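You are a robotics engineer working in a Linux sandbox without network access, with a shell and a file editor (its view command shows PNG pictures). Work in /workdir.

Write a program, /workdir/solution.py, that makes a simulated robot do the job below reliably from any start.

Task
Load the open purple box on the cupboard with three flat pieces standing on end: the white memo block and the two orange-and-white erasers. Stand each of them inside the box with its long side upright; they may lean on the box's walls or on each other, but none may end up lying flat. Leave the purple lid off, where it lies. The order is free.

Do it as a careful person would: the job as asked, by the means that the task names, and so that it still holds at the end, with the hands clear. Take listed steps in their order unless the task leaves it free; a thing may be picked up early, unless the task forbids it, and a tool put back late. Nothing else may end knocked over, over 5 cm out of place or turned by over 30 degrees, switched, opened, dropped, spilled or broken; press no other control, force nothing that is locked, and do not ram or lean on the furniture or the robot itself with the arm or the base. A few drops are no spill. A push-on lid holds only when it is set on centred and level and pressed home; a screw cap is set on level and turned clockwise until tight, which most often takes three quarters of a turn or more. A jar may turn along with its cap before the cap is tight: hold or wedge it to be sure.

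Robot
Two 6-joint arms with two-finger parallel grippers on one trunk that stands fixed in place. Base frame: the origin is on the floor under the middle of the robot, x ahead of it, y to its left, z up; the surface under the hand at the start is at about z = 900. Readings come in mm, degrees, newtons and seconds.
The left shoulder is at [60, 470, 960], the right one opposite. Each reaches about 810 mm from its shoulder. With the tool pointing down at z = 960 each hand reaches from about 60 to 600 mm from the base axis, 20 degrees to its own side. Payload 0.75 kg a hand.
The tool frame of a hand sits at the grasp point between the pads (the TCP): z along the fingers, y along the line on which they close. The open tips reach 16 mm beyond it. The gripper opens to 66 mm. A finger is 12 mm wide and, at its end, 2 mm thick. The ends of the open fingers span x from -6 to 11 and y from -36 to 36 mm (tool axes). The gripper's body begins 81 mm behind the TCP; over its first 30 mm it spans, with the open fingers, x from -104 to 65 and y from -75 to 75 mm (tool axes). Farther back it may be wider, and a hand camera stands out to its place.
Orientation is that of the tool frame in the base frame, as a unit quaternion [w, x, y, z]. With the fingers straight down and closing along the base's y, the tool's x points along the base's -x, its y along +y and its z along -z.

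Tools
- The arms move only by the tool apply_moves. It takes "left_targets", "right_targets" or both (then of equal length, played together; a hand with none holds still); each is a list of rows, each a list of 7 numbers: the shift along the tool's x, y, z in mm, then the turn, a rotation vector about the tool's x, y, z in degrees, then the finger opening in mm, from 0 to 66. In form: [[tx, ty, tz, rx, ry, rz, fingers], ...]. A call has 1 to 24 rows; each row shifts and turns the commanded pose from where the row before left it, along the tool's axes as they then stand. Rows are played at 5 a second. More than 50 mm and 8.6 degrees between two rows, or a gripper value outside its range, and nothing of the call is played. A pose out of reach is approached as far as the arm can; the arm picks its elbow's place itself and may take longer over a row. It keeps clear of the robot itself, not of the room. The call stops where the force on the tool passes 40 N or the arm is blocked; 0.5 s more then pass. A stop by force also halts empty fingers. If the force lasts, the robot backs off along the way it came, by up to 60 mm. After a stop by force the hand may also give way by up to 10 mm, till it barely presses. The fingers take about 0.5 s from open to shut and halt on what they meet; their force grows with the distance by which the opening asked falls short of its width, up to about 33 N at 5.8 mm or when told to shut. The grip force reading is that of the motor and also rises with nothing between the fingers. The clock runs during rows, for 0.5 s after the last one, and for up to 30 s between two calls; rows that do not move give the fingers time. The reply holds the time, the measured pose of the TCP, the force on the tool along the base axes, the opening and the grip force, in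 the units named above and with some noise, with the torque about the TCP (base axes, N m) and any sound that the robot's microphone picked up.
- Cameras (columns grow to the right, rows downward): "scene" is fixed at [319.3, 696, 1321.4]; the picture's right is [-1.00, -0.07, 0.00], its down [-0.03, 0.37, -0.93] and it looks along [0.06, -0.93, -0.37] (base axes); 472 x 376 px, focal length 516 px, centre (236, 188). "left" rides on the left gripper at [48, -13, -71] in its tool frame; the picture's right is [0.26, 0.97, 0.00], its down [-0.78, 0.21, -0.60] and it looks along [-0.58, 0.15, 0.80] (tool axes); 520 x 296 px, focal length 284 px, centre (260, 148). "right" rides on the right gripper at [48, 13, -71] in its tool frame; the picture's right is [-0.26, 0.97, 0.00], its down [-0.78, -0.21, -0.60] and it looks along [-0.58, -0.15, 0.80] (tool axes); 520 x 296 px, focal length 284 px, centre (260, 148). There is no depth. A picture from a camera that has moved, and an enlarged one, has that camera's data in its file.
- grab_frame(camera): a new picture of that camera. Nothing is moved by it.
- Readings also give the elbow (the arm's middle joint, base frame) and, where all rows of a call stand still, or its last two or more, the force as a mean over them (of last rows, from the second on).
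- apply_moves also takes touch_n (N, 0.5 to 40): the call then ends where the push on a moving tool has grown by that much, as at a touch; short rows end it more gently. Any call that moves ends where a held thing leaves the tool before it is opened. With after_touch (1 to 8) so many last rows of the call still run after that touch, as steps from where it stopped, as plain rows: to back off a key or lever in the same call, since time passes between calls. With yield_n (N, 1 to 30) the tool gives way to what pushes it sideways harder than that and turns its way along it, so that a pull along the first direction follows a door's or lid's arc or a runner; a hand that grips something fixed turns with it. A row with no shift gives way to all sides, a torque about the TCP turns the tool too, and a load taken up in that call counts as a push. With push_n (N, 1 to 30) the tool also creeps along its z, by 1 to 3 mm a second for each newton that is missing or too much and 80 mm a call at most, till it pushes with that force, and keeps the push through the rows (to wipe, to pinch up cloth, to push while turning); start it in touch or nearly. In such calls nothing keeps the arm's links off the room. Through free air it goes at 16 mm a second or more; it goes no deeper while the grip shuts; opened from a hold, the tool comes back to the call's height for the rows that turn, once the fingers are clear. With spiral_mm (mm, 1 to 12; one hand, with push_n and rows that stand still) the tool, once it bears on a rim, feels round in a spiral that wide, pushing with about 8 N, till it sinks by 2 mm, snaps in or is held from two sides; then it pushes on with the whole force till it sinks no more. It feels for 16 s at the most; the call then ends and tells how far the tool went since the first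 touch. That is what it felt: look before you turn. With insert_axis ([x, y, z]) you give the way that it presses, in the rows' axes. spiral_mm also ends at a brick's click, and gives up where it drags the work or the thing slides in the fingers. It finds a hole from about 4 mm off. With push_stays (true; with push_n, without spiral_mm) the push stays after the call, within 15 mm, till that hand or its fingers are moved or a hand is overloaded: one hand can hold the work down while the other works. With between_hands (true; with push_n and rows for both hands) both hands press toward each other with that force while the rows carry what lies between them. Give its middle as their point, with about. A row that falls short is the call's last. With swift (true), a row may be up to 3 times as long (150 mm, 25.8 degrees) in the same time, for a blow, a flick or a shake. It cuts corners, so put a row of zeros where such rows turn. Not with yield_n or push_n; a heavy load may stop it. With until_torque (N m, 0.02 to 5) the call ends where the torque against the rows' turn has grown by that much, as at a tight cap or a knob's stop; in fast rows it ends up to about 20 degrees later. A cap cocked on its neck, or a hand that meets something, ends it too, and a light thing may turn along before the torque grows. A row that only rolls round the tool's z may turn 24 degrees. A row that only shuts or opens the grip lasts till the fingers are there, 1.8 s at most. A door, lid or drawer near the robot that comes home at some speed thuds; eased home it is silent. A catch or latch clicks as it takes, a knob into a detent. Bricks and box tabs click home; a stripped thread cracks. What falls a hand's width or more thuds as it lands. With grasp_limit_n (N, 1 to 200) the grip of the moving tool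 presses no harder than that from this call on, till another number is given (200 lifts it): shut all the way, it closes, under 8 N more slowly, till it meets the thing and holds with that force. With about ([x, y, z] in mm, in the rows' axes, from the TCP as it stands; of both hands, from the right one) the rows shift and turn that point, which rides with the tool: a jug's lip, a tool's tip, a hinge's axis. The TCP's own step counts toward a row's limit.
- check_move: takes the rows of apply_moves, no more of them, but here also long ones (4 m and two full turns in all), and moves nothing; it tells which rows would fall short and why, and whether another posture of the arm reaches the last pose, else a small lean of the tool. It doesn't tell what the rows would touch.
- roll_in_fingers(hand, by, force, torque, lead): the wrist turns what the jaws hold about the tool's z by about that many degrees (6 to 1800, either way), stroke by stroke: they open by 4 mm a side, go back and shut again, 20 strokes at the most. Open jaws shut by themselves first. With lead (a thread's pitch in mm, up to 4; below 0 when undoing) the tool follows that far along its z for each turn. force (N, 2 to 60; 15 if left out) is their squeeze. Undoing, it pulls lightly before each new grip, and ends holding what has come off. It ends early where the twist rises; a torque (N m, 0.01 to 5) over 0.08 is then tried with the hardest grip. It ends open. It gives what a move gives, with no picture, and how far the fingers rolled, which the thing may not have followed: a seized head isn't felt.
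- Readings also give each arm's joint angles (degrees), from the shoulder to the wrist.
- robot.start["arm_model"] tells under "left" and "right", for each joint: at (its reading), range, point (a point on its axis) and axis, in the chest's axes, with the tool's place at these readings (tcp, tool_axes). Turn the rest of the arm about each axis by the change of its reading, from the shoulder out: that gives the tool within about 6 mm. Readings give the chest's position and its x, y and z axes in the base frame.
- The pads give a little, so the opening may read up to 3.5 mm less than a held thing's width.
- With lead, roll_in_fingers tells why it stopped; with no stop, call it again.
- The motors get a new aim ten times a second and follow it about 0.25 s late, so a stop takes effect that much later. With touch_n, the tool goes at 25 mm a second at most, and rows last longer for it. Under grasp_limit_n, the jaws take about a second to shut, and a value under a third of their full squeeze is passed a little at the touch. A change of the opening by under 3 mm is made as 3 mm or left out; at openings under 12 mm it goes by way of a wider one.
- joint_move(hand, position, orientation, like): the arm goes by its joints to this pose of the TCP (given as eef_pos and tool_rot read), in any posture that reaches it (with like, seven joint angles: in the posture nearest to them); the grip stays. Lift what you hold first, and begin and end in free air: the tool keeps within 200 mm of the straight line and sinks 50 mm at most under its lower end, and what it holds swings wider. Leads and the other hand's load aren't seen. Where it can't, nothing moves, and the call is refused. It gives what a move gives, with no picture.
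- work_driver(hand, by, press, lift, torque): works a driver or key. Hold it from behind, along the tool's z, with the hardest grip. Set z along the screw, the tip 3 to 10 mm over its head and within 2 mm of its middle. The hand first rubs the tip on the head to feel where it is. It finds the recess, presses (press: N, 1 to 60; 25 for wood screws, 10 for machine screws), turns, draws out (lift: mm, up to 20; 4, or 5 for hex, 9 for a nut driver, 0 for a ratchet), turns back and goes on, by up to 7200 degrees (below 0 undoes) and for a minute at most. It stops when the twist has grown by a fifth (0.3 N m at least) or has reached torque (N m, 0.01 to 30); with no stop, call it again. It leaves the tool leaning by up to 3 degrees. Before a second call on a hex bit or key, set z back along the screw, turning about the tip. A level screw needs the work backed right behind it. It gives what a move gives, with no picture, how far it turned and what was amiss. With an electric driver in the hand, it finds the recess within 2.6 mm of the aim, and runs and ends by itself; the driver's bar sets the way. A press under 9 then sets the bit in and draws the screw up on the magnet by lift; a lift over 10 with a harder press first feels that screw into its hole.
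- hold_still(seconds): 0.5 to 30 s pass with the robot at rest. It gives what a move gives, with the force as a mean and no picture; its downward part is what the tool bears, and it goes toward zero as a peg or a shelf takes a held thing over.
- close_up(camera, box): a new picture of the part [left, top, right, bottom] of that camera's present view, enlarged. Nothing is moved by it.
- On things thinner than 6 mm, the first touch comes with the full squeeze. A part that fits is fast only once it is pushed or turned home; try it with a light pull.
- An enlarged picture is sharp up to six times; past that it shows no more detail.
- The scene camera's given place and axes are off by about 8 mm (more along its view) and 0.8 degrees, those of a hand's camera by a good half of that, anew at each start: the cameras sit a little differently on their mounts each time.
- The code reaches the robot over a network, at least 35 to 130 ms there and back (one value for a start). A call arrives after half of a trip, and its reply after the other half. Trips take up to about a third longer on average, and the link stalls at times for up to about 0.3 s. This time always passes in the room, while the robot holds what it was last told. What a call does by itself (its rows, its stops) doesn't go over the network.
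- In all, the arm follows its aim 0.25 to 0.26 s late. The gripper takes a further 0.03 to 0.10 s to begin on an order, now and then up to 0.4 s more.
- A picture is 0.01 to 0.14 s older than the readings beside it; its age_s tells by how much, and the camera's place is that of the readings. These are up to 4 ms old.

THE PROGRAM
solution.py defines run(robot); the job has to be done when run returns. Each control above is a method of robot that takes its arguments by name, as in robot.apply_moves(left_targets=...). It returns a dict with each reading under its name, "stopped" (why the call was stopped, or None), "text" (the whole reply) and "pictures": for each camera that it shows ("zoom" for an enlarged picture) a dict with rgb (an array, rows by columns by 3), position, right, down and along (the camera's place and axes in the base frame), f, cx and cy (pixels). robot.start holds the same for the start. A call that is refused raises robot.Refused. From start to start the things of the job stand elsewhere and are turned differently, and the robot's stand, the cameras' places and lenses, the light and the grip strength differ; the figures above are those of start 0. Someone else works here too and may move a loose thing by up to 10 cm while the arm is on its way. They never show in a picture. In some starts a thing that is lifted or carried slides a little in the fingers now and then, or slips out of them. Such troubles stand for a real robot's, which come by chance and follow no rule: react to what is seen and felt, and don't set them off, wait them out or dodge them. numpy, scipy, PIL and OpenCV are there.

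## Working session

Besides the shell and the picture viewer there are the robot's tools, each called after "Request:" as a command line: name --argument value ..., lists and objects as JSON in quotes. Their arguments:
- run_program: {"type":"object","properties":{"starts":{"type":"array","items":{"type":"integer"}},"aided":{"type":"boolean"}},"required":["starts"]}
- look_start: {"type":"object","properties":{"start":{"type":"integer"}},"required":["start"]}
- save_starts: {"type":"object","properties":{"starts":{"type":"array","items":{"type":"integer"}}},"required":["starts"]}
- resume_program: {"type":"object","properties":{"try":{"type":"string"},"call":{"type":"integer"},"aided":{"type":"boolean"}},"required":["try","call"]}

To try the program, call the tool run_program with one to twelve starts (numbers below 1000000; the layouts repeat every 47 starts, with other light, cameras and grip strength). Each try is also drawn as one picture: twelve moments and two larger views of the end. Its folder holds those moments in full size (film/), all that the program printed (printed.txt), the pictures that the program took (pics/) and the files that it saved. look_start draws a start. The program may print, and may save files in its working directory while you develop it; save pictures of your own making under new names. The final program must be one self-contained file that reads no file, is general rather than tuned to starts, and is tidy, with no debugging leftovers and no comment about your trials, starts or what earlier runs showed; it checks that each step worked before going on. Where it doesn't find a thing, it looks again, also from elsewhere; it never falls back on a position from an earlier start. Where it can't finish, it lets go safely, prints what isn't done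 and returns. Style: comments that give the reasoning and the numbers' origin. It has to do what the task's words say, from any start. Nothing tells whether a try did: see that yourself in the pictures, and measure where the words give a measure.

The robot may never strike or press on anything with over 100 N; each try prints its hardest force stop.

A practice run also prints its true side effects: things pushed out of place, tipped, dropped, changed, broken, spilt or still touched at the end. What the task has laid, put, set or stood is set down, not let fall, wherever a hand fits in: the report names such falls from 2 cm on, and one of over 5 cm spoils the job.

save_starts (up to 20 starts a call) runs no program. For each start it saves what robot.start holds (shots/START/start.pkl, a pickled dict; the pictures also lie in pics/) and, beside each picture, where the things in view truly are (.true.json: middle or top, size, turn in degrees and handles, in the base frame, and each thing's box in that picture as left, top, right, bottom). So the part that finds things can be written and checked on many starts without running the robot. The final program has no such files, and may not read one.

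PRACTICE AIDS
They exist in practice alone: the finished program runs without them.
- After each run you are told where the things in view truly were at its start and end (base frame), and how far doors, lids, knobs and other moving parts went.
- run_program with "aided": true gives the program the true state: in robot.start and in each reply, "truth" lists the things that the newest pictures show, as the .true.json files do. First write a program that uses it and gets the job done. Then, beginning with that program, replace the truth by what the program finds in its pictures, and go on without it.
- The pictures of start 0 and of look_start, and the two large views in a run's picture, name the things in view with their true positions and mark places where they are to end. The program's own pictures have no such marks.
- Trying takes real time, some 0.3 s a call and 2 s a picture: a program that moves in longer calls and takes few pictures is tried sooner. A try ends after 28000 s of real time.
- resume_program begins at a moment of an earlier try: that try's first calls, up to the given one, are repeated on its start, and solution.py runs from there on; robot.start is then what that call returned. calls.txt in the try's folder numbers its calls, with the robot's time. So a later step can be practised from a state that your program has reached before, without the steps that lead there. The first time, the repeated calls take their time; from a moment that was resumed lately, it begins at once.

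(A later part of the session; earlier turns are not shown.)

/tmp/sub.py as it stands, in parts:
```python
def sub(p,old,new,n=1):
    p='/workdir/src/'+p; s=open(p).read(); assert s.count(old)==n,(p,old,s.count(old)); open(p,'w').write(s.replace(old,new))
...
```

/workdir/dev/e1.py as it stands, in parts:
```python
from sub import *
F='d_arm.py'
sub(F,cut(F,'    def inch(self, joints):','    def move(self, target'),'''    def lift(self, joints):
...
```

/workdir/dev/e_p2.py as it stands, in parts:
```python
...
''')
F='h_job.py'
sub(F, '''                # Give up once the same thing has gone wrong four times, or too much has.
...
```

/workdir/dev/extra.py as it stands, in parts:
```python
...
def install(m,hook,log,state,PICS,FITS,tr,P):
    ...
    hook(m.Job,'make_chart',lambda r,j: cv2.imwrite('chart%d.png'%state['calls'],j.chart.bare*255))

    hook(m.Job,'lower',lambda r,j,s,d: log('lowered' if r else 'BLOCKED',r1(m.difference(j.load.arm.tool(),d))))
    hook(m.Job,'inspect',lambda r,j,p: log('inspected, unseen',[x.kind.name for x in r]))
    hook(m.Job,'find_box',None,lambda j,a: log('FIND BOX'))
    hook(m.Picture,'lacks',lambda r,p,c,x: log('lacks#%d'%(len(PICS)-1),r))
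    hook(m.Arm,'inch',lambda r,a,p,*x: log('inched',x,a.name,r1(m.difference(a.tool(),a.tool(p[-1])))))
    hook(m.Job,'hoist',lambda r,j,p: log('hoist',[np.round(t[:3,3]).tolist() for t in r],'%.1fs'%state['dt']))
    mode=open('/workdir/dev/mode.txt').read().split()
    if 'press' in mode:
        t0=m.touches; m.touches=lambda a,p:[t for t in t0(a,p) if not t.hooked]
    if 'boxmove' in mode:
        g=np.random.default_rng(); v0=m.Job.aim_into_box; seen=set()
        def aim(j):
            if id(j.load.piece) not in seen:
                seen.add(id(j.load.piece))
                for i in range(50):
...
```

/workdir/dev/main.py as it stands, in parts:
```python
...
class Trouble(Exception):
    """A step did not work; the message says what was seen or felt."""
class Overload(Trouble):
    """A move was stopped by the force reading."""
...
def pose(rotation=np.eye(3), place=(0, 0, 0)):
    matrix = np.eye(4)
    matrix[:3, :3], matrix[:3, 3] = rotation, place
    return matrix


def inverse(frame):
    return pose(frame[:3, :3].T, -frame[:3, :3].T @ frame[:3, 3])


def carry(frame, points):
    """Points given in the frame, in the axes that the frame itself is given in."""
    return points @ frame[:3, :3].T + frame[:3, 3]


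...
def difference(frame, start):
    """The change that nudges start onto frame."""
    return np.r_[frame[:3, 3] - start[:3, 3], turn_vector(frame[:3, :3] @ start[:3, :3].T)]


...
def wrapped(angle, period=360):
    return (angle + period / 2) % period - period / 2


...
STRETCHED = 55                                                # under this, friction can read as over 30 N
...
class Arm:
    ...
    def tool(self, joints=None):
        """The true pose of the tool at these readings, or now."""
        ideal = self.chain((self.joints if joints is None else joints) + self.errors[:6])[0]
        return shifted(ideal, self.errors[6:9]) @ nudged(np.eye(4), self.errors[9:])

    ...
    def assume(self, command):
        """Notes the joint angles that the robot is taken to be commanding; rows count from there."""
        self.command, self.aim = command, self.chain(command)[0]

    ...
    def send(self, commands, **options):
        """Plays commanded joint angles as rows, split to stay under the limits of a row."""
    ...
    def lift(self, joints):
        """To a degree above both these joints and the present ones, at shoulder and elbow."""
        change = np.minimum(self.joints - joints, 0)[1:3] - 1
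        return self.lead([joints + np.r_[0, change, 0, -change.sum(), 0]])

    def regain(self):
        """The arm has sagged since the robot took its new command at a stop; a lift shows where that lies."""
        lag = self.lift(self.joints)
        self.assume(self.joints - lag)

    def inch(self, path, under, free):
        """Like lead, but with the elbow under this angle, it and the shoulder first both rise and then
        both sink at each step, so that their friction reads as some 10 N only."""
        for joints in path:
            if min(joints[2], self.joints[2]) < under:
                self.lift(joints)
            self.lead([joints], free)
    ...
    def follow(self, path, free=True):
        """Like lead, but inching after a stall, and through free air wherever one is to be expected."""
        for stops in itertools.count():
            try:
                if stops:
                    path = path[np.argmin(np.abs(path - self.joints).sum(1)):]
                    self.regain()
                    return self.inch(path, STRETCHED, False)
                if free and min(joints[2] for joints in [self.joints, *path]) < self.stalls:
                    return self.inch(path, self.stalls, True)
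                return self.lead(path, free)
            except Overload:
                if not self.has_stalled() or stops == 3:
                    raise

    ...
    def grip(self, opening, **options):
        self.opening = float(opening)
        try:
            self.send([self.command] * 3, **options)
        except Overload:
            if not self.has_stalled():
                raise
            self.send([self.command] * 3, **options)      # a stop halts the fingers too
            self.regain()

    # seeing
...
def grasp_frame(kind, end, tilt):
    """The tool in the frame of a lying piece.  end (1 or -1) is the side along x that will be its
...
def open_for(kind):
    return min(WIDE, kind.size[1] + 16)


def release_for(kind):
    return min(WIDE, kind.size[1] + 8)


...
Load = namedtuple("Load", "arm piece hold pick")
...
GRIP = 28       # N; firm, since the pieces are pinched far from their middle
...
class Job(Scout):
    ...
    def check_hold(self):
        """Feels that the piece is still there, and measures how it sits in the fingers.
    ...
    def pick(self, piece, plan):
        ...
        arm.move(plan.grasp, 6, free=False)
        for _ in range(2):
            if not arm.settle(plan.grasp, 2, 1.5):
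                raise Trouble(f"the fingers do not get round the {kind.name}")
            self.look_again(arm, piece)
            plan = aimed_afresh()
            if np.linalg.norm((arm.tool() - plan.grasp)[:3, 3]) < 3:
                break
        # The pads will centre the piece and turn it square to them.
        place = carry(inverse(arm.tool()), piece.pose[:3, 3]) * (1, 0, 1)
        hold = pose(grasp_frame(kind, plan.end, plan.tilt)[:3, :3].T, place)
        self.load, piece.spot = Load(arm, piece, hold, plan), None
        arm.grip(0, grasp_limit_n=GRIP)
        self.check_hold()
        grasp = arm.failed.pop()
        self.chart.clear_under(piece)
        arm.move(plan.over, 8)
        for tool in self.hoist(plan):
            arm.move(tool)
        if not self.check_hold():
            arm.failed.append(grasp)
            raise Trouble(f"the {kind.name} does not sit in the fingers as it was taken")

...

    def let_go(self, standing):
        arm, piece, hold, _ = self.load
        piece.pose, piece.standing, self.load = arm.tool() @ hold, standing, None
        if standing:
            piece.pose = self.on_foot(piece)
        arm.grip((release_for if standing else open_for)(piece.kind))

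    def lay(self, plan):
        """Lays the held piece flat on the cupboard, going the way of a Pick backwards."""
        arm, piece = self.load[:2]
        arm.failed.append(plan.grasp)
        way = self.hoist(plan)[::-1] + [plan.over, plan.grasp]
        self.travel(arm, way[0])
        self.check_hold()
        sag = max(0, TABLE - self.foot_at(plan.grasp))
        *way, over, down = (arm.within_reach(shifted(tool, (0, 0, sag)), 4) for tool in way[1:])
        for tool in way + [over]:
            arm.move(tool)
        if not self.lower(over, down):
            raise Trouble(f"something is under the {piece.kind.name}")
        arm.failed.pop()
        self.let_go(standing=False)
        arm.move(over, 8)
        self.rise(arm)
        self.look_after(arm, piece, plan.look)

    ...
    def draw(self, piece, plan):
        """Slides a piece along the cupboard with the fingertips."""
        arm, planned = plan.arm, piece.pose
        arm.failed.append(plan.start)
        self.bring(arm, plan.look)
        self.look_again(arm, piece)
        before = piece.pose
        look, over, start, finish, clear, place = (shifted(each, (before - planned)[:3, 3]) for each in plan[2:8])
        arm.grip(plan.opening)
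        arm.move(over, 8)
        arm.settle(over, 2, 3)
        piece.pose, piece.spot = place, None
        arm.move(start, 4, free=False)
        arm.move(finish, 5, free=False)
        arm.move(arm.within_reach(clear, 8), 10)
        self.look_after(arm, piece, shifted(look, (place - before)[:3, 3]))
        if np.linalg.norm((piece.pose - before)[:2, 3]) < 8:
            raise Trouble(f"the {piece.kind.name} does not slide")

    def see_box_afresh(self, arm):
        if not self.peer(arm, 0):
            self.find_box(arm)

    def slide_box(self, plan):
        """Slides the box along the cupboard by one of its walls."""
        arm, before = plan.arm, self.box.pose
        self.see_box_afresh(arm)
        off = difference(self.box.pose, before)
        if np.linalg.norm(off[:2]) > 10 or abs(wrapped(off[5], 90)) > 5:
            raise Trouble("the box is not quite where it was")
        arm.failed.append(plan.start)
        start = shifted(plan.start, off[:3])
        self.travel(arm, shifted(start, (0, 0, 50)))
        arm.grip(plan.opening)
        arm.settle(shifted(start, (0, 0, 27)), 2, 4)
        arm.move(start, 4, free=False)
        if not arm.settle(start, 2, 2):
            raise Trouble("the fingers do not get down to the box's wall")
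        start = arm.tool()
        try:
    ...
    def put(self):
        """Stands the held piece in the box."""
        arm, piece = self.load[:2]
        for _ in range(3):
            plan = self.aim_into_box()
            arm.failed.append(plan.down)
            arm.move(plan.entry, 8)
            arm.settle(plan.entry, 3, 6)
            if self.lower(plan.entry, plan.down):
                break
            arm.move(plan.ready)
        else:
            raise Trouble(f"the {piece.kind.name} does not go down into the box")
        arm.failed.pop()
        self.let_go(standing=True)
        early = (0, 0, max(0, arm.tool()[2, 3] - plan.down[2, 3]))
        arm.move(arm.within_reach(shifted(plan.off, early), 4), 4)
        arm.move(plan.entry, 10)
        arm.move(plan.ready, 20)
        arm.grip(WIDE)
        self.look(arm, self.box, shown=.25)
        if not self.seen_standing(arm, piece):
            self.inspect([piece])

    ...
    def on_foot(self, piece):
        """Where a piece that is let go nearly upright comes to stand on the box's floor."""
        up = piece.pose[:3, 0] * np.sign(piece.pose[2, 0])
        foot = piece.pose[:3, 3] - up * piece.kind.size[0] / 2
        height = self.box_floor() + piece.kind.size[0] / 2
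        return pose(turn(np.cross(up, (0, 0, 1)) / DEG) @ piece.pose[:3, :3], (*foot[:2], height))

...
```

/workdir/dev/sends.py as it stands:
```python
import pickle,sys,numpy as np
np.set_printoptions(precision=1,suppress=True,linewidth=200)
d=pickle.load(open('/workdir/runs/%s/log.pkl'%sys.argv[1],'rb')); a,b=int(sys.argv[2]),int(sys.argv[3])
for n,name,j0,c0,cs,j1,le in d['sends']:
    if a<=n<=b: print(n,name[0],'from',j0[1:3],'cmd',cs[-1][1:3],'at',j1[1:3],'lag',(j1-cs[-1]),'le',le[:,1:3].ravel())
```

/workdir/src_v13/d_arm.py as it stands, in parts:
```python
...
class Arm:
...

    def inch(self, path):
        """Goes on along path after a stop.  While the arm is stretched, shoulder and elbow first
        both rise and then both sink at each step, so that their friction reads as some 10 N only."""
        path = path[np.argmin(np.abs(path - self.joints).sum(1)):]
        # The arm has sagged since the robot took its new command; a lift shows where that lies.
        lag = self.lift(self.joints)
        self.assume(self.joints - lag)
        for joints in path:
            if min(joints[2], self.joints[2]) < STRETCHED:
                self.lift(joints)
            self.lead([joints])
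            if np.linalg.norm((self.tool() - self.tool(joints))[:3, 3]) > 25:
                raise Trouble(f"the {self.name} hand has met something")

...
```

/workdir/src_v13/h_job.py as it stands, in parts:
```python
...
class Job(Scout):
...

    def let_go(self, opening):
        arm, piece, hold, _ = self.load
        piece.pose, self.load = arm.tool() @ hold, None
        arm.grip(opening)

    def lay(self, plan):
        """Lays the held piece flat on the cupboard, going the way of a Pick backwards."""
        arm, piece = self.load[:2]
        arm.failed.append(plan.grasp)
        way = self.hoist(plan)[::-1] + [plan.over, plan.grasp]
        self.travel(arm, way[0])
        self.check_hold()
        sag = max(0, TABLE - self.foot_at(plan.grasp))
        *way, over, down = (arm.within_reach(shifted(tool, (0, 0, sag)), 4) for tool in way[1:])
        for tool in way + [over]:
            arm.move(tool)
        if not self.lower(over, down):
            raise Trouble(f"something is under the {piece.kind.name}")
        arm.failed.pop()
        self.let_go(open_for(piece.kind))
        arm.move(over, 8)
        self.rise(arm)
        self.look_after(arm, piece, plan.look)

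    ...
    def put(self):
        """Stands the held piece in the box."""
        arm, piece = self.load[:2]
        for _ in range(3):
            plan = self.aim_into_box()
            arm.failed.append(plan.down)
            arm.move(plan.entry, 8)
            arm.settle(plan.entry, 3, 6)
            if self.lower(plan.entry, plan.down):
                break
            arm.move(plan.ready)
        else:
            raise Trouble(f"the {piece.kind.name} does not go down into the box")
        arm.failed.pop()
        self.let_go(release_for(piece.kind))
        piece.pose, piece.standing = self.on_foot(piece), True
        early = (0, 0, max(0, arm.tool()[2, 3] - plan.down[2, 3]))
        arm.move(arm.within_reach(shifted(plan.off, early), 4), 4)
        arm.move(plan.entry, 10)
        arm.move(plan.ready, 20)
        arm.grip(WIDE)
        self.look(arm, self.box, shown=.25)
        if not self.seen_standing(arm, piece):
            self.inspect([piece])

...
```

```bash
cd /workdir && rm -rf src_tow && cp -r src src_tow && rm -rf src && cp -r src_v13 src && python3 - <<'E'
import sys
sys.path.insert(0,'/workdir/dev')
from sub import *
sub('d_arm.py','''    def inch(self, path):
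        """Goes on along path after a stop.  While the arm is stretched, shoulder and elbow first
        both rise and then both sink at each step, so that their friction reads as some 10 N only."""
        path = path[np.argmin(np.abs(path - self.joints).sum(1)):]
        # The arm has sagged since the robot took its new command; a lift shows where that lies.
        lag = self.lift(self.joints)
        self.assume(self.joints - lag)
''','''    def regain(self):
        """After a stop the arm sags from the robot's new command; a lift shows where that lies."""
        lag = self.lift(self.joints)
        self.assume(self.joints - lag)

    def inch(self, path):
        """Goes on along path after a stop.  While the arm is stretched, shoulder and elbow first
        both rise and then both sink at each step, so that their friction reads as some 10 N only."""
        path = path[np.argmin(np.abs(path - self.joints).sum(1)):]
        self.regain()
''')
sub('d_arm.py','''        self.opening = float(opening)
        self.send([self.command] * 3, **options)
''','''        self.opening = float(opening)
        try:
            self.send([self.command] * 3, **options)
        except Overload:
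            if self.joints[2] > STRETCHED:
                raise
            self.send([self.command] * 3, **options)      # a stop by friction has halted the fingers too
            self.regain()
''')
sub('h_job.py','''        arm.grip(0, grasp_limit_n=GRIP)
        # The pads centre the piece and turn it square to them.
        place = carry(inverse(arm.tool()), piece.pose[:3, 3]) * (1, 0, 1)
        hold = pose(grasp_frame(kind, plan.end, plan.tilt)[:3, :3].T, place)
        self.load, piece.spot = Load(arm, piece, hold, plan), None
        self.check_hold()
''','''        # The pads will centre the piece and turn it square to them.
        place = carry(inverse(arm.tool()), piece.pose[:3, 3]) * (1, 0, 1)
        hold = pose(grasp_frame(kind, plan.end, plan.tilt)[:3, :3].T, place)
        self.load, piece.spot = Load(arm, piece, hold, plan), None
        arm.grip(0, grasp_limit_n=GRIP)
        self.check_hold()
''')
sub('h_job.py','''    def let_go(self, opening):
        arm, piece, hold, _ = self.load
        piece.pose, self.load = arm.tool() @ hold, None
        arm.grip(opening)
''','''    def let_go(self, standing):
        arm, piece, hold, _ = self.load
        piece.pose, piece.standing, self.load = arm.tool() @ hold, standing, None
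        if standing:
            piece.pose = self.on_foot(piece)
        arm.grip((release_for if standing else open_for)(piece.kind))
''')
sub('h_job.py','''        self.let_go(open_for(piece.kind))
''','''        self.let_go(standing=False)
''')
sub('h_job.py','''        self.let_go(release_for(piece.kind))
        piece.pose, piece.standing = self.on_foot(piece), True
''','''        self.let_go(standing=True)
''')
sub('h_job.py','''        arm.failed.append(plan.start)
        self.see_box_afresh(arm)
        off = difference(self.box.pose, before)
        if np.linalg.norm(off[:2]) > 10 or abs(wrapped(off[5], 90)) > 5:
            raise Trouble("the box is not quite where it was")
''','''        self.see_box_afresh(arm)
        off = difference(self.box.pose, before)
        if np.linalg.norm(off[:2]) > 10 or abs(wrapped(off[5], 90)) > 5:
            raise Trouble("the box is not quite where it was")
        arm.failed.append(plan.start)
''')
E
./build.sh; diff dev/main.py final_060.py; grep -vE "^(left_|right_|chest|time_s)" runs/065_start978/log.txt | awk -F'[][ ]' '$2>=395 && $2<=430' | grep -v "TROUBLE in send"| cut -c1-200; cd dev; python3 sends.py 065_start978 400 425
```

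```text
735,739d734
<     def regain(self):
<         """After a stop the arm sags from the robot's new command; a lift shows where that lies."""
<         lag = self.lift(self.joints)
<         self.assume(self.joints - lag)
< 
744c739,741
<         self.regain()
---
>         # The arm has sagged since the robot took its new command; a lift shows where that lies.
>         lag = self.lift(self.joints)
>         self.assume(self.joints - lag)
812,818c809
<         try:
<             self.send([self.command] * 3, **options)
<         except Overload:
<             if self.joints[2] > STRETCHED:
<                 raise
<             self.send([self.command] * 3, **options)      # a stop by friction has halted the fingers too
<             self.regain()
---
>         self.send([self.command] * 3, **options)
1727c1718,1719
<         # The pads will centre the piece and turn it square to them.
---
>         arm.grip(0, grasp_limit_n=GRIP)
>         # The pads centre the piece and turn it square to them.
1731d1722
<         arm.grip(0, grasp_limit_n=GRIP)
1780c1771
<     def let_go(self, standing):
---
>     def let_go(self, opening):
1782,1785c1773,1774
<         piece.pose, piece.standing, self.load = arm.tool() @ hold, standing, None
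<         if standing:
<             piece.pose = self.on_foot(piece)
<         arm.grip((release_for if standing else open_for)(piece.kind))
---
>         piece.pose, self.load = arm.tool() @ hold, None
>         arm.grip(opening)
1801c1790
<         self.let_go(standing=False)
---
>         self.let_go(open_for(piece.kind))
1852a1842
>         arm.failed.append(plan.start)
1857d1846
<         arm.failed.append(plan.start)
1955c1944,1945
<         self.let_go(standing=True)
---
>         self.let_go(release_for(piece.kind))
>         piece.pose, piece.standing = self.on_foot(piece), True
[395 428]   move left [618.6 287.2 959.8] err [-0.6  0.7  0.   0.   0.1  0.1] q [-10.  50.  34. -24.  91.  76.] F [-34.0, 6.6, -8.1]
[396 430]   move left [578.6 287.2 959.8] err [-0.4 -0.8 -2.9  0.3  0.4  0.4] q [-11.  37.  58. -24.  81.  79.] F [30.3, -4.9, 3.4]
[397 432]   move left [ 578.6  287.2 1039.8] err [-0.8  1.2 -0.5  0.1 -0.1 -0.1] q [-11.  38.  40. -24.  96.  73.] F [-32.4, 5.1, -13.0]
[399 432]  hold#131 True 0.93/0.82 [ 0.1 -0.1 -0.2 -0.2  0.2 -0.2] at [ 578.   257.1 1025.7] yaw 90.4 tilt 0.3 w 57.0 m[578,259,1026] t0; e[649,-7,935] t90; e[641,14,935] t90;
[401 436]   move left [ 530.7  297.2 1120. ] err [ 2.   1.9  2.9  0.2 -0.5  0.2] q [-11.  30.  38. -24. 105.  69.] F [-2.0, 0.4, -10.5]
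[402 441]   swing left [ 504.    70.1 1118.8] q [-57.  25.  64.  58.  61. 106.] dq [ 0.3 -0.2  0.1 -0.7  0.3  0. ]
[403 442]   move left [ 503.5   67.1 1064.1] err [ 0.5 -0.9  0.9 -0.4  0.3  0.3] q [-57.  26.  72.  64.  56.  96.] F [1.4, -3.7, 6.5]
[405 442]  hold#134 True 0.99/0.82 [-0.1  0.2  0.3 -0.1 -0.2 -0.1] at [ 516.5   66.  1033. ] yaw 13.4 tilt 87.6 w 57.0 m[517,68,1033] t88; e[649,-7,935] t90; e[641,14,935] t90;
[407 442]  seen#136 left box 0.98/0.53 spot 0 dc 1.3 [648.2  11.8 929.5] yaw 90.1 tilt 0.2 d [-1.2  1.1  0.6]
[408 444]   swing left [ 530.1   23.  1060.3] q [-57.  39.  51.  59.  61. 105.] dq [-0.1  0.   0.3 -0.7  0.2 -0.1]
[409 446]   move left [ 595.4   23.7 1044.9] err [-1.2 -0.8  0.1  0.2  0.2 -0.2] q [-52.  53.  29.  54.  61. 116.] F [-20.7, 28.5, -6.6]
[411 446]  hold#138 True 0.91/0.81 [-2.3 -0.2  1.2  0.1  0.1  0.1] at [ 606.9   23.2 1010.4] yaw -9.7 tilt 87.9 w 57.0 m[607,24,1010] t88; e[649,-7,935] t90; e[641,14,935] t90;
[413 446]  seen#140 left box 0.98/0.46 spot 0 dc 0.8 [649.   11.5 929. ] yaw 90.2 tilt 0.1 d [ 0.8 -0.3 -0.5]
[414 448]   move left [ 596.2   23.3 1047. ] err [ 0.8 -0.5 -0.1  0.1  0.  -0.1] q [-51.  54.  26.  53.  62. 118.] F [-13.0, 17.3, -2.9]
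[414 448]   settle left [ 0.8 -0.5 -0.1  0.1  0.  -0.1]
[415 449] STOP time_s: 449.0
[415 449]   text stops so far: 9, the hardest at 40 N | stopped in row 5 (left hand): the force on the tool passed its limit at 40 N (the readings are from after the stop); the commanded pose is now t
[416 450]   text stops so far: 9, the hardest at 40 N
[422 456] STOP time_s: 456.2
[422 456]   text stops so far: 9, the hardest at 40 N | stopped in row 2 (left hand): the held thing left the tool; the commanded pose is now the measured one
[422 456] RECOVER m[613,8,954] t90; e[649,-7,935] t90; e[640,14,935] t90;
[424 459]   text stops so far: 9, the hardest at 40 N
[424 459]   grip left 66.0 65.7 0.0
[426 462]   jump left [ 450.7  210.8 1164.2] q [-49.  -3.  90.  47.  59. 117.] dq [-0.   0.1  0.1  0.5  0.2 -0.2]
[430 465]   jump left [ 450.3   59.6 1167.6] q [-61.  24.  53.  49.  75. 116.] dq [-0.2  0.2 -0.4  0.7  0.1 -0.3]
401 l from [38.2 40. ] cmd [26.5 38.1] at [29.6 38.3] lag [0.2 3.1 0.2 0.6 0.1 0.3] le [-0.3  0.3  0.3  0.7]
402 l from [29.6 38.3] cmd [22.7 63.3] at [25.2 63.6] lag [ 0.2  2.6  0.3 -0.7  0.1 -0.3] le [-0.3  0.3  0.3  0.1]
403 l from [25.2 63.6] cmd [26.3 72.5] at [26.5 72.2] lag [ 0.2  0.2 -0.3 -1.1  0.4  0.7] le [-0.3  0.4  0.1  0.1]
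408 l from [26.5 72.2] cmd [38.8 50.1] at [39.  51.4] lag [ 0.1  0.2  1.3 -0.2 -0.2 -0.5] le [-0.2 -0.   0.1  0.1]
409 l from [39.  51.4] cmd [52.6 27.7] at [52.9 28.8] lag [-0.2  0.3  1.1 -0.3  0.1 -0.1] le [-0.1 -0.   0.1  0.5]
414 l from [52.9 28.8] cmd [53.4 25.7] at [54.2 26. ] lag [-0.2  0.8  0.3 -0.5  0.2  0.4] le [-0.2 -0.   0.1  0.5]
416 l from [53.8 29.3] cmd [49.9 27.1] at [51.2 28.9] lag [ 0.   1.3  1.8  0.3 -0.8 -0.8] le [-0.1 -0.   0.1  0.4]
417 l from [51.2 28.9] cmd [47.3 26.6] at [50.2 27.5] lag [ 0.1  2.9  0.9 -0.  -0.1  0.2] le [-0.1 -0.   0.1  0.4]
418 l from [50.2 27.5] cmd [53.3 29. ] at [53.5 29. ] lag [-0.3  0.1  0.1  0.1  0.7  0.2] le [-0.1 -0.   0.1  0.4]
419 l from [53.5 29. ] cmd [49.5 26.8] at [53.6 25.8] lag [-0.1  4.  -1.  -0.7  0.6  1.2] le [-0.1 -0.   0.1  0.4]
420 l from [53.6 25.8] cmd [50.5 30.2] at [53.2 29.2] lag [-0.   2.7 -1.  -0.1  0.9  0.5] le [-0.1 -0.   0.1  0.4]
421 l from [53.2 29.2] cmd [49.3 27. ] at [52.9 27.2] lag [-0.2  3.6  0.3 -0.4  0.2  0.7] le [-0.1 -0.   0.1  0.4]
424 l from [52.7 27.3] cmd [52.7 27.3] at [52.7 26.3] lag [-0.  -0.1 -1.  -0.1  0.4  0.3] le [-0.1 -0.   0.1  0.4]
```

```bash
cd /workdir && cat build.sh && cp dev/main.py final_069.py && cat src_tow/*.py > /dev/null && mv src src_A && cp -r src_tow src && sed -i 's/if free and min(joints\[2\] for joints in \[self.joints, \*path\]) < self.stalls:/if False:/' src/d_arm.py && ./build.sh && rm -rf src && mv src_A src && grep -n "if False" dev/main.py; cat solution.py
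```

```text
#!/bin/sh
cd /workdir && cat src/[a-z]_*.py > dev/main.py
766:                if False:
import sys; sys.path.insert(0,'/workdir/dev')
from wrap import run
```

Request:
run_program --starts '[978]' --aided true

```text
start 978: the program ran to its end; ended at 506 s after 461 calls; force stops 16, the hardest at 40 N; side effects: none; picture: runs/069_start978/film.png
truly, at the start (base frame, mm): memo block middle [619.0, 254.0, 907.0], turned -180.0 degrees; eraser middle [471.0, 178.0, 906.0], turned -170.0 degrees; eraser middle [443.0, -124.0, 906.0], turned 98.0 degrees; slotted lid middle [580.0, -140.0, 904.0], turned 0.0 degrees; slot box middle [649.0, 13.0, 929.0], turned -90.0 degrees; notebook middle [580.0, 430.0, 906.0], turned 90.0 degrees
truly, at the end (base frame, mm): memo block middle [625.0, 26.0, 945.0], turned 74.0 degrees; eraser middle [665.0, 28.0, 935.0], turned -40.0 degrees; eraser middle [640.0, 1.0, 935.0], turned -40.0 degrees; glue stick middle [380.0, 650.0, 948.0], turned 0.0 degrees; book middle [543.0, 576.0, 1017.0], turned -90.0 degrees; book middle [543.0, 613.0, 1017.0], turned -90.0 degrees; notebook middle [580.0, 430.0, 906.0], turned 90.0 degrees; book middle [543.0, 650.0, 1017.0], turned -90.0 degrees
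Trouble: the left hand has met something.
All three pieces were stood in the box.
done t 506.0 calls 461
```

```bash
cd /workdir && ./build.sh && cmp dev/main.py final_069.py && sed -n 1,34p dev/extra.py | cut -c1-200; grep -c "let go" runs/069_start978/log.txt; grep -A1 "let go" runs/069_start978/log.txt | cut -c1-100
```

```text
import numpy as np
def install(m,hook,log,state,PICS,FITS,tr,P):
    r1=lambda v:np.round(v,1)
    def chb(j): state['h0']=j.load.hold
    def ch(ok,j):
        a,p,h=j.load[:3]; d=m.difference(h,state['h0']); f=FITS[-1]['fit']
        big=np.abs(m.carry(h,p.kind.hull)-m.carry(state['h0'],p.kind.hull)).max()>2.5
        log(('' if big or not ok else ' ')+'hold#%d'%(len(PICS)-1),ok,f and '%.2f/%.2f'%f[2:4],r1(d),'at',P(a.tool()@h),'w',a.width,tr())
    hook(m.Job,'check_hold',ch,chb)
    hook(m.Job,'seen_standing',lambda r,j,a,p: log((' ' if r else '')+'standing#%d'%(len(PICS)-1),r,p.kind.name[:4],FITS[-1]['fit'] and '%.2f/%.2f'%FITS[-1]['fit'][2:4],r1(p.pose[:3,3]),'lean %.0f'%np
    hook(m.Job,'put',lambda r,j: log('PUT done',tr()))
    hook(m.Job,'let_go',None,lambda j,**o: log('let go',P(j.load.arm.tool()@j.load.hold),'q',np.round(j.load.arm.joints[[2,4]])))
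    hook(m.Job,'lay',None,lambda j,pl: log('LAY',r1(pl.grasp[:3,3])))
    hook(m.Job,'draw',lambda r,j,p,pl: log('drawn',P(p.pose)),lambda j,p,pl: log('DRAW',P(p.pose),'->',r1(pl.place[:2,3]),'open %.0f'%pl.opening))
    hook(m.Job,'recover',None,lambda j: log('RECOVER',tr()))
    import cv2
    hook(m.Job,'make_chart',lambda r,j: cv2.imwrite('chart%d.png'%state['calls'],j.chart.bare*255))

    hook(m.Job,'lower',lambda r,j,s,d: log('lowered' if r else 'BLOCKED',r1(m.difference(j.load.arm.tool(),d))))
    hook(m.Job,'inspect',lambda r,j,p: log('inspected, unseen',[x.kind.name for x in r]))
    hook(m.Job,'find_box',None,lambda j,a: log('FIND BOX'))
    hook(m.Picture,'lacks',lambda r,p,c,x: log('lacks#%d'%(len(PICS)-1),r))
    hook(m.Arm,'inch',lambda r,a,p,*x: log('inched',x,a.name,r1(m.difference(a.tool(),a.tool(p[-1])))))
    hook(m.Job,'hoist',lambda r,j,p: log('hoist',[np.round(t[:3,3]).tolist() for t in r],'%.1fs'%state['dt']))
    mode=open('/workdir/dev/mode.txt').read().split()
    if 'press' in mode:
        t0=m.touches; m.touches=lambda a,p:[t for t in t0(a,p) if not t.hooked]
    if 'boxmove' in mode:
        g=np.random.default_rng(); v0=m.Job.aim_into_box; seen=set()
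        def aim(j):
            if id(j.load.piece) not in seen:
                seen.add(id(j.load.piece))
                for i in range(50):
                    d=m.rot_z(g.uniform(0,360))[:,0]*g.uniform(50,100); c=j.box.pose[:3,3]
3
[199 238] let go [664.3  27.  937.5] yaw -23.4 tilt 87.9 q [31. 43.]
[200 240]   grip left 30.0 29.8 0.0
--
[315 368] let go [638.5  -0.1 937.7] yaw 156.5 tilt 91.7 q [42. 33.]
[316 370]   grip left 30.0 29.8 0.0
--
[414 471] let go [626.9  23.4 949.6] yaw 51.0 tilt 89.9 q [41. 45.]
[415 473]   grip left 66.0 65.9 0.2
```

```bash
cd /workdir && cat dev/mode.txt; cat >> dev/extra.py <<'E'
    if 'gripstop' in mode:
        g0=m.Arm.grip; s0=m.Arm.send; flag=[0]
        def grip(a,o,**k):
            flag[0]=a.joints[2]<54; 
            try: g0(a,o,**k)
            finally: flag[0]=0
        def send(a,c,**k):
            if flag[0]:
                flag[0]=0; o=a.opening; a.opening=float(np.clip(o,a.width-3,a.width+3)); s0(a,c[:1],**k); a.opening=o
                a.assume(a.joints); log('FAKE GRIP STOP',o); raise m.Overload('fake')
            s0(a,c,**k)
        m.Arm.grip=grip; m.Arm.send=send
E
echo gripstop > dev/mode.txt
```

```text
(no output)
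```

Request:
run_program --starts '[1240,1266,1226]' --aided true

```text
start 1240: the program ran to its end; ended at 1330 s after 1061 calls; force stops 0; side effects: eraser is still touched; picture: runs/070_start1240/film.png
truly, at the start (base frame, mm): memo block middle [402.0, 85.0, 907.0], turned -93.0 degrees; slot box top [681.0, -62.0, 904.0], turned 61.0 degrees; eraser middle [513.0, 149.0, 906.0], turned -23.0 degrees; eraser middle [385.0, -143.0, 906.0], turned -149.0 degrees; slotted lid middle [580.0, -240.0, 904.0], turned 0.0 degrees; notebook middle [580.0, 330.0, 906.0], turned 90.0 degrees; slot box middle [681.0, -62.0, 929.0], turned 61.0 degrees
truly, at the end (base frame, mm): memo block middle [402.0, 85.0, 907.0], turned -93.0 degrees; eraser middle [513.0, 149.0, 906.0], turned -23.0 degrees; eraser middle [415.0, -137.0, 926.0], turned -52.0 degrees; slotted lid middle [580.0, -240.0, 904.0], turned 0.0 degrees; slot box middle [681.0, -62.0, 929.0], turned 61.0 degrees; glue stick middle [380.0, 550.0, 948.0], turned 0.0 degrees; book middle [543.0, 476.0, 1017.0], turned -90.0 degrees; book middle [543.0, 513.0, 1017.0], turned -90.0 degrees; book middle [543.0, 550.0, 1017.0], turned -90.0 degrees; notebook middle [580.0, 330.0, 906.0], turned 90.0 degrees
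e is now the measured one.
Trouble: the eraser does not sit in the fingers as it was taken.
Trouble: something is under the eraser.
Trouble: something is under the eraser.
Trouble: something is under the eraser.
Trouble: something is under the eraser.
Trouble: something is under the eraser.
Trouble: something is under the eraser.
Trouble: something is under the eraser.
Trouble: something is under the eraser.
Trouble: something is under the eraser.
Trouble: something is under the eraser.
Trouble: something is under the eraser.
Trouble: something is under the eraser.
Trouble: something is under the eraser.
Trouble: something is under the eraser.
Trouble: something is under the eraser.
Trouble: something is under the eraser.
Trouble: something is under the eraser.
Trouble: something is under the eraser.
Trouble: something is under the eraser.
Trouble: something is under the eraser.
Trouble: something is under the eraser.
Trouble: something is under the eraser.
Trouble: something is under the eraser.
Trouble: something is under the eraser.
Trouble: something is under the eraser.
Trouble: something is under the eraser.
Trouble: something is under the eraser.
Trouble: something is under the eraser.
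Trouble: something is under the eraser.
Trouble: something is under the eraser.
Trouble: something is under the eraser.
Trouble: something is under the eraser.
Trouble: something is under the eraser.
Trouble: something is under the eraser.
Trouble: something is under the eraser.
Trouble: something is under the eraser.
Trouble: something is under the eraser.
Trouble: something is under the eraser.
Trouble: something is under the eraser.
Trouble: something is under the eraser.
Trouble: something is under the eraser.
Trouble: something is under the eraser.
Trouble: something is under the eraser.
Trouble: something is under the eraser.
Trouble: something is under the eraser.
Trouble: something is under the eraser.
Trouble: something is under the eraser.
Trouble: something is under the eraser.
Trouble: something is under the eraser.
Trouble: something is under the eraser.
Trouble: something is under the eraser.
Trouble: something is under the eraser.
Trouble: something is under the eraser.
Trouble: something is under the eraser.
Trouble: something is under the eraser.
Trouble: something is under the eraser.
Trouble: something is under the eraser.
Trouble: something is under the eraser.
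Not done: not standing in the box: memo block, eraser, eraser.
done t 1330.4 calls 1061

start 1266: the simulator could not run this start; take another

start 1226: the program ran to its end; ended at 373 s after 341 calls; force stops 0; side effects: none; picture: runs/070_start1226/film.png
truly, at the start (base frame, mm): memo block middle [701.0, 161.0, 907.0], turned 58.0 degrees; eraser middle [433.0, 63.0, 906.0], turned 173.0 degrees; eraser middle [445.0, -32.0, 906.0], turned 88.0 degrees; slot box middle [639.0, 8.0, 929.0], turned 46.0 degrees; slotted lid middle [630.0, -240.0, 904.0], turned 0.0 degrees; notebook middle [630.0, 330.0, 906.0], turned 90.0 degrees; book middle [593.0, 476.0, 1017.0], turned -90.0 degrees; glue stick middle [430.0, 550.0, 948.0], turned 0.0 degrees
truly, at the end (base frame, mm): memo block middle [632.0, 13.0, 945.0], turned -134.0 degrees; slot box top [640.0, 7.0, 904.0], turned 46.0 degrees; eraser middle [660.0, 15.0, 935.0], turned 177.0 degrees; eraser middle [632.0, -14.0, 935.0], turned 177.0 degrees; glue stick middle [430.0, 550.0, 948.0], turned 0.0 degrees; book middle [593.0, 476.0, 1017.0], turned -90.0 degrees; book middle [593.0, 513.0, 1017.0], turned -90.0 degrees; book middle [593.0, 550.0, 1017.0], turned -90.0 degrees; notebook middle [630.0, 330.0, 906.0], turned 90.0 degrees
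All three pieces were stood in the box.
done t 372.9 calls 341
```

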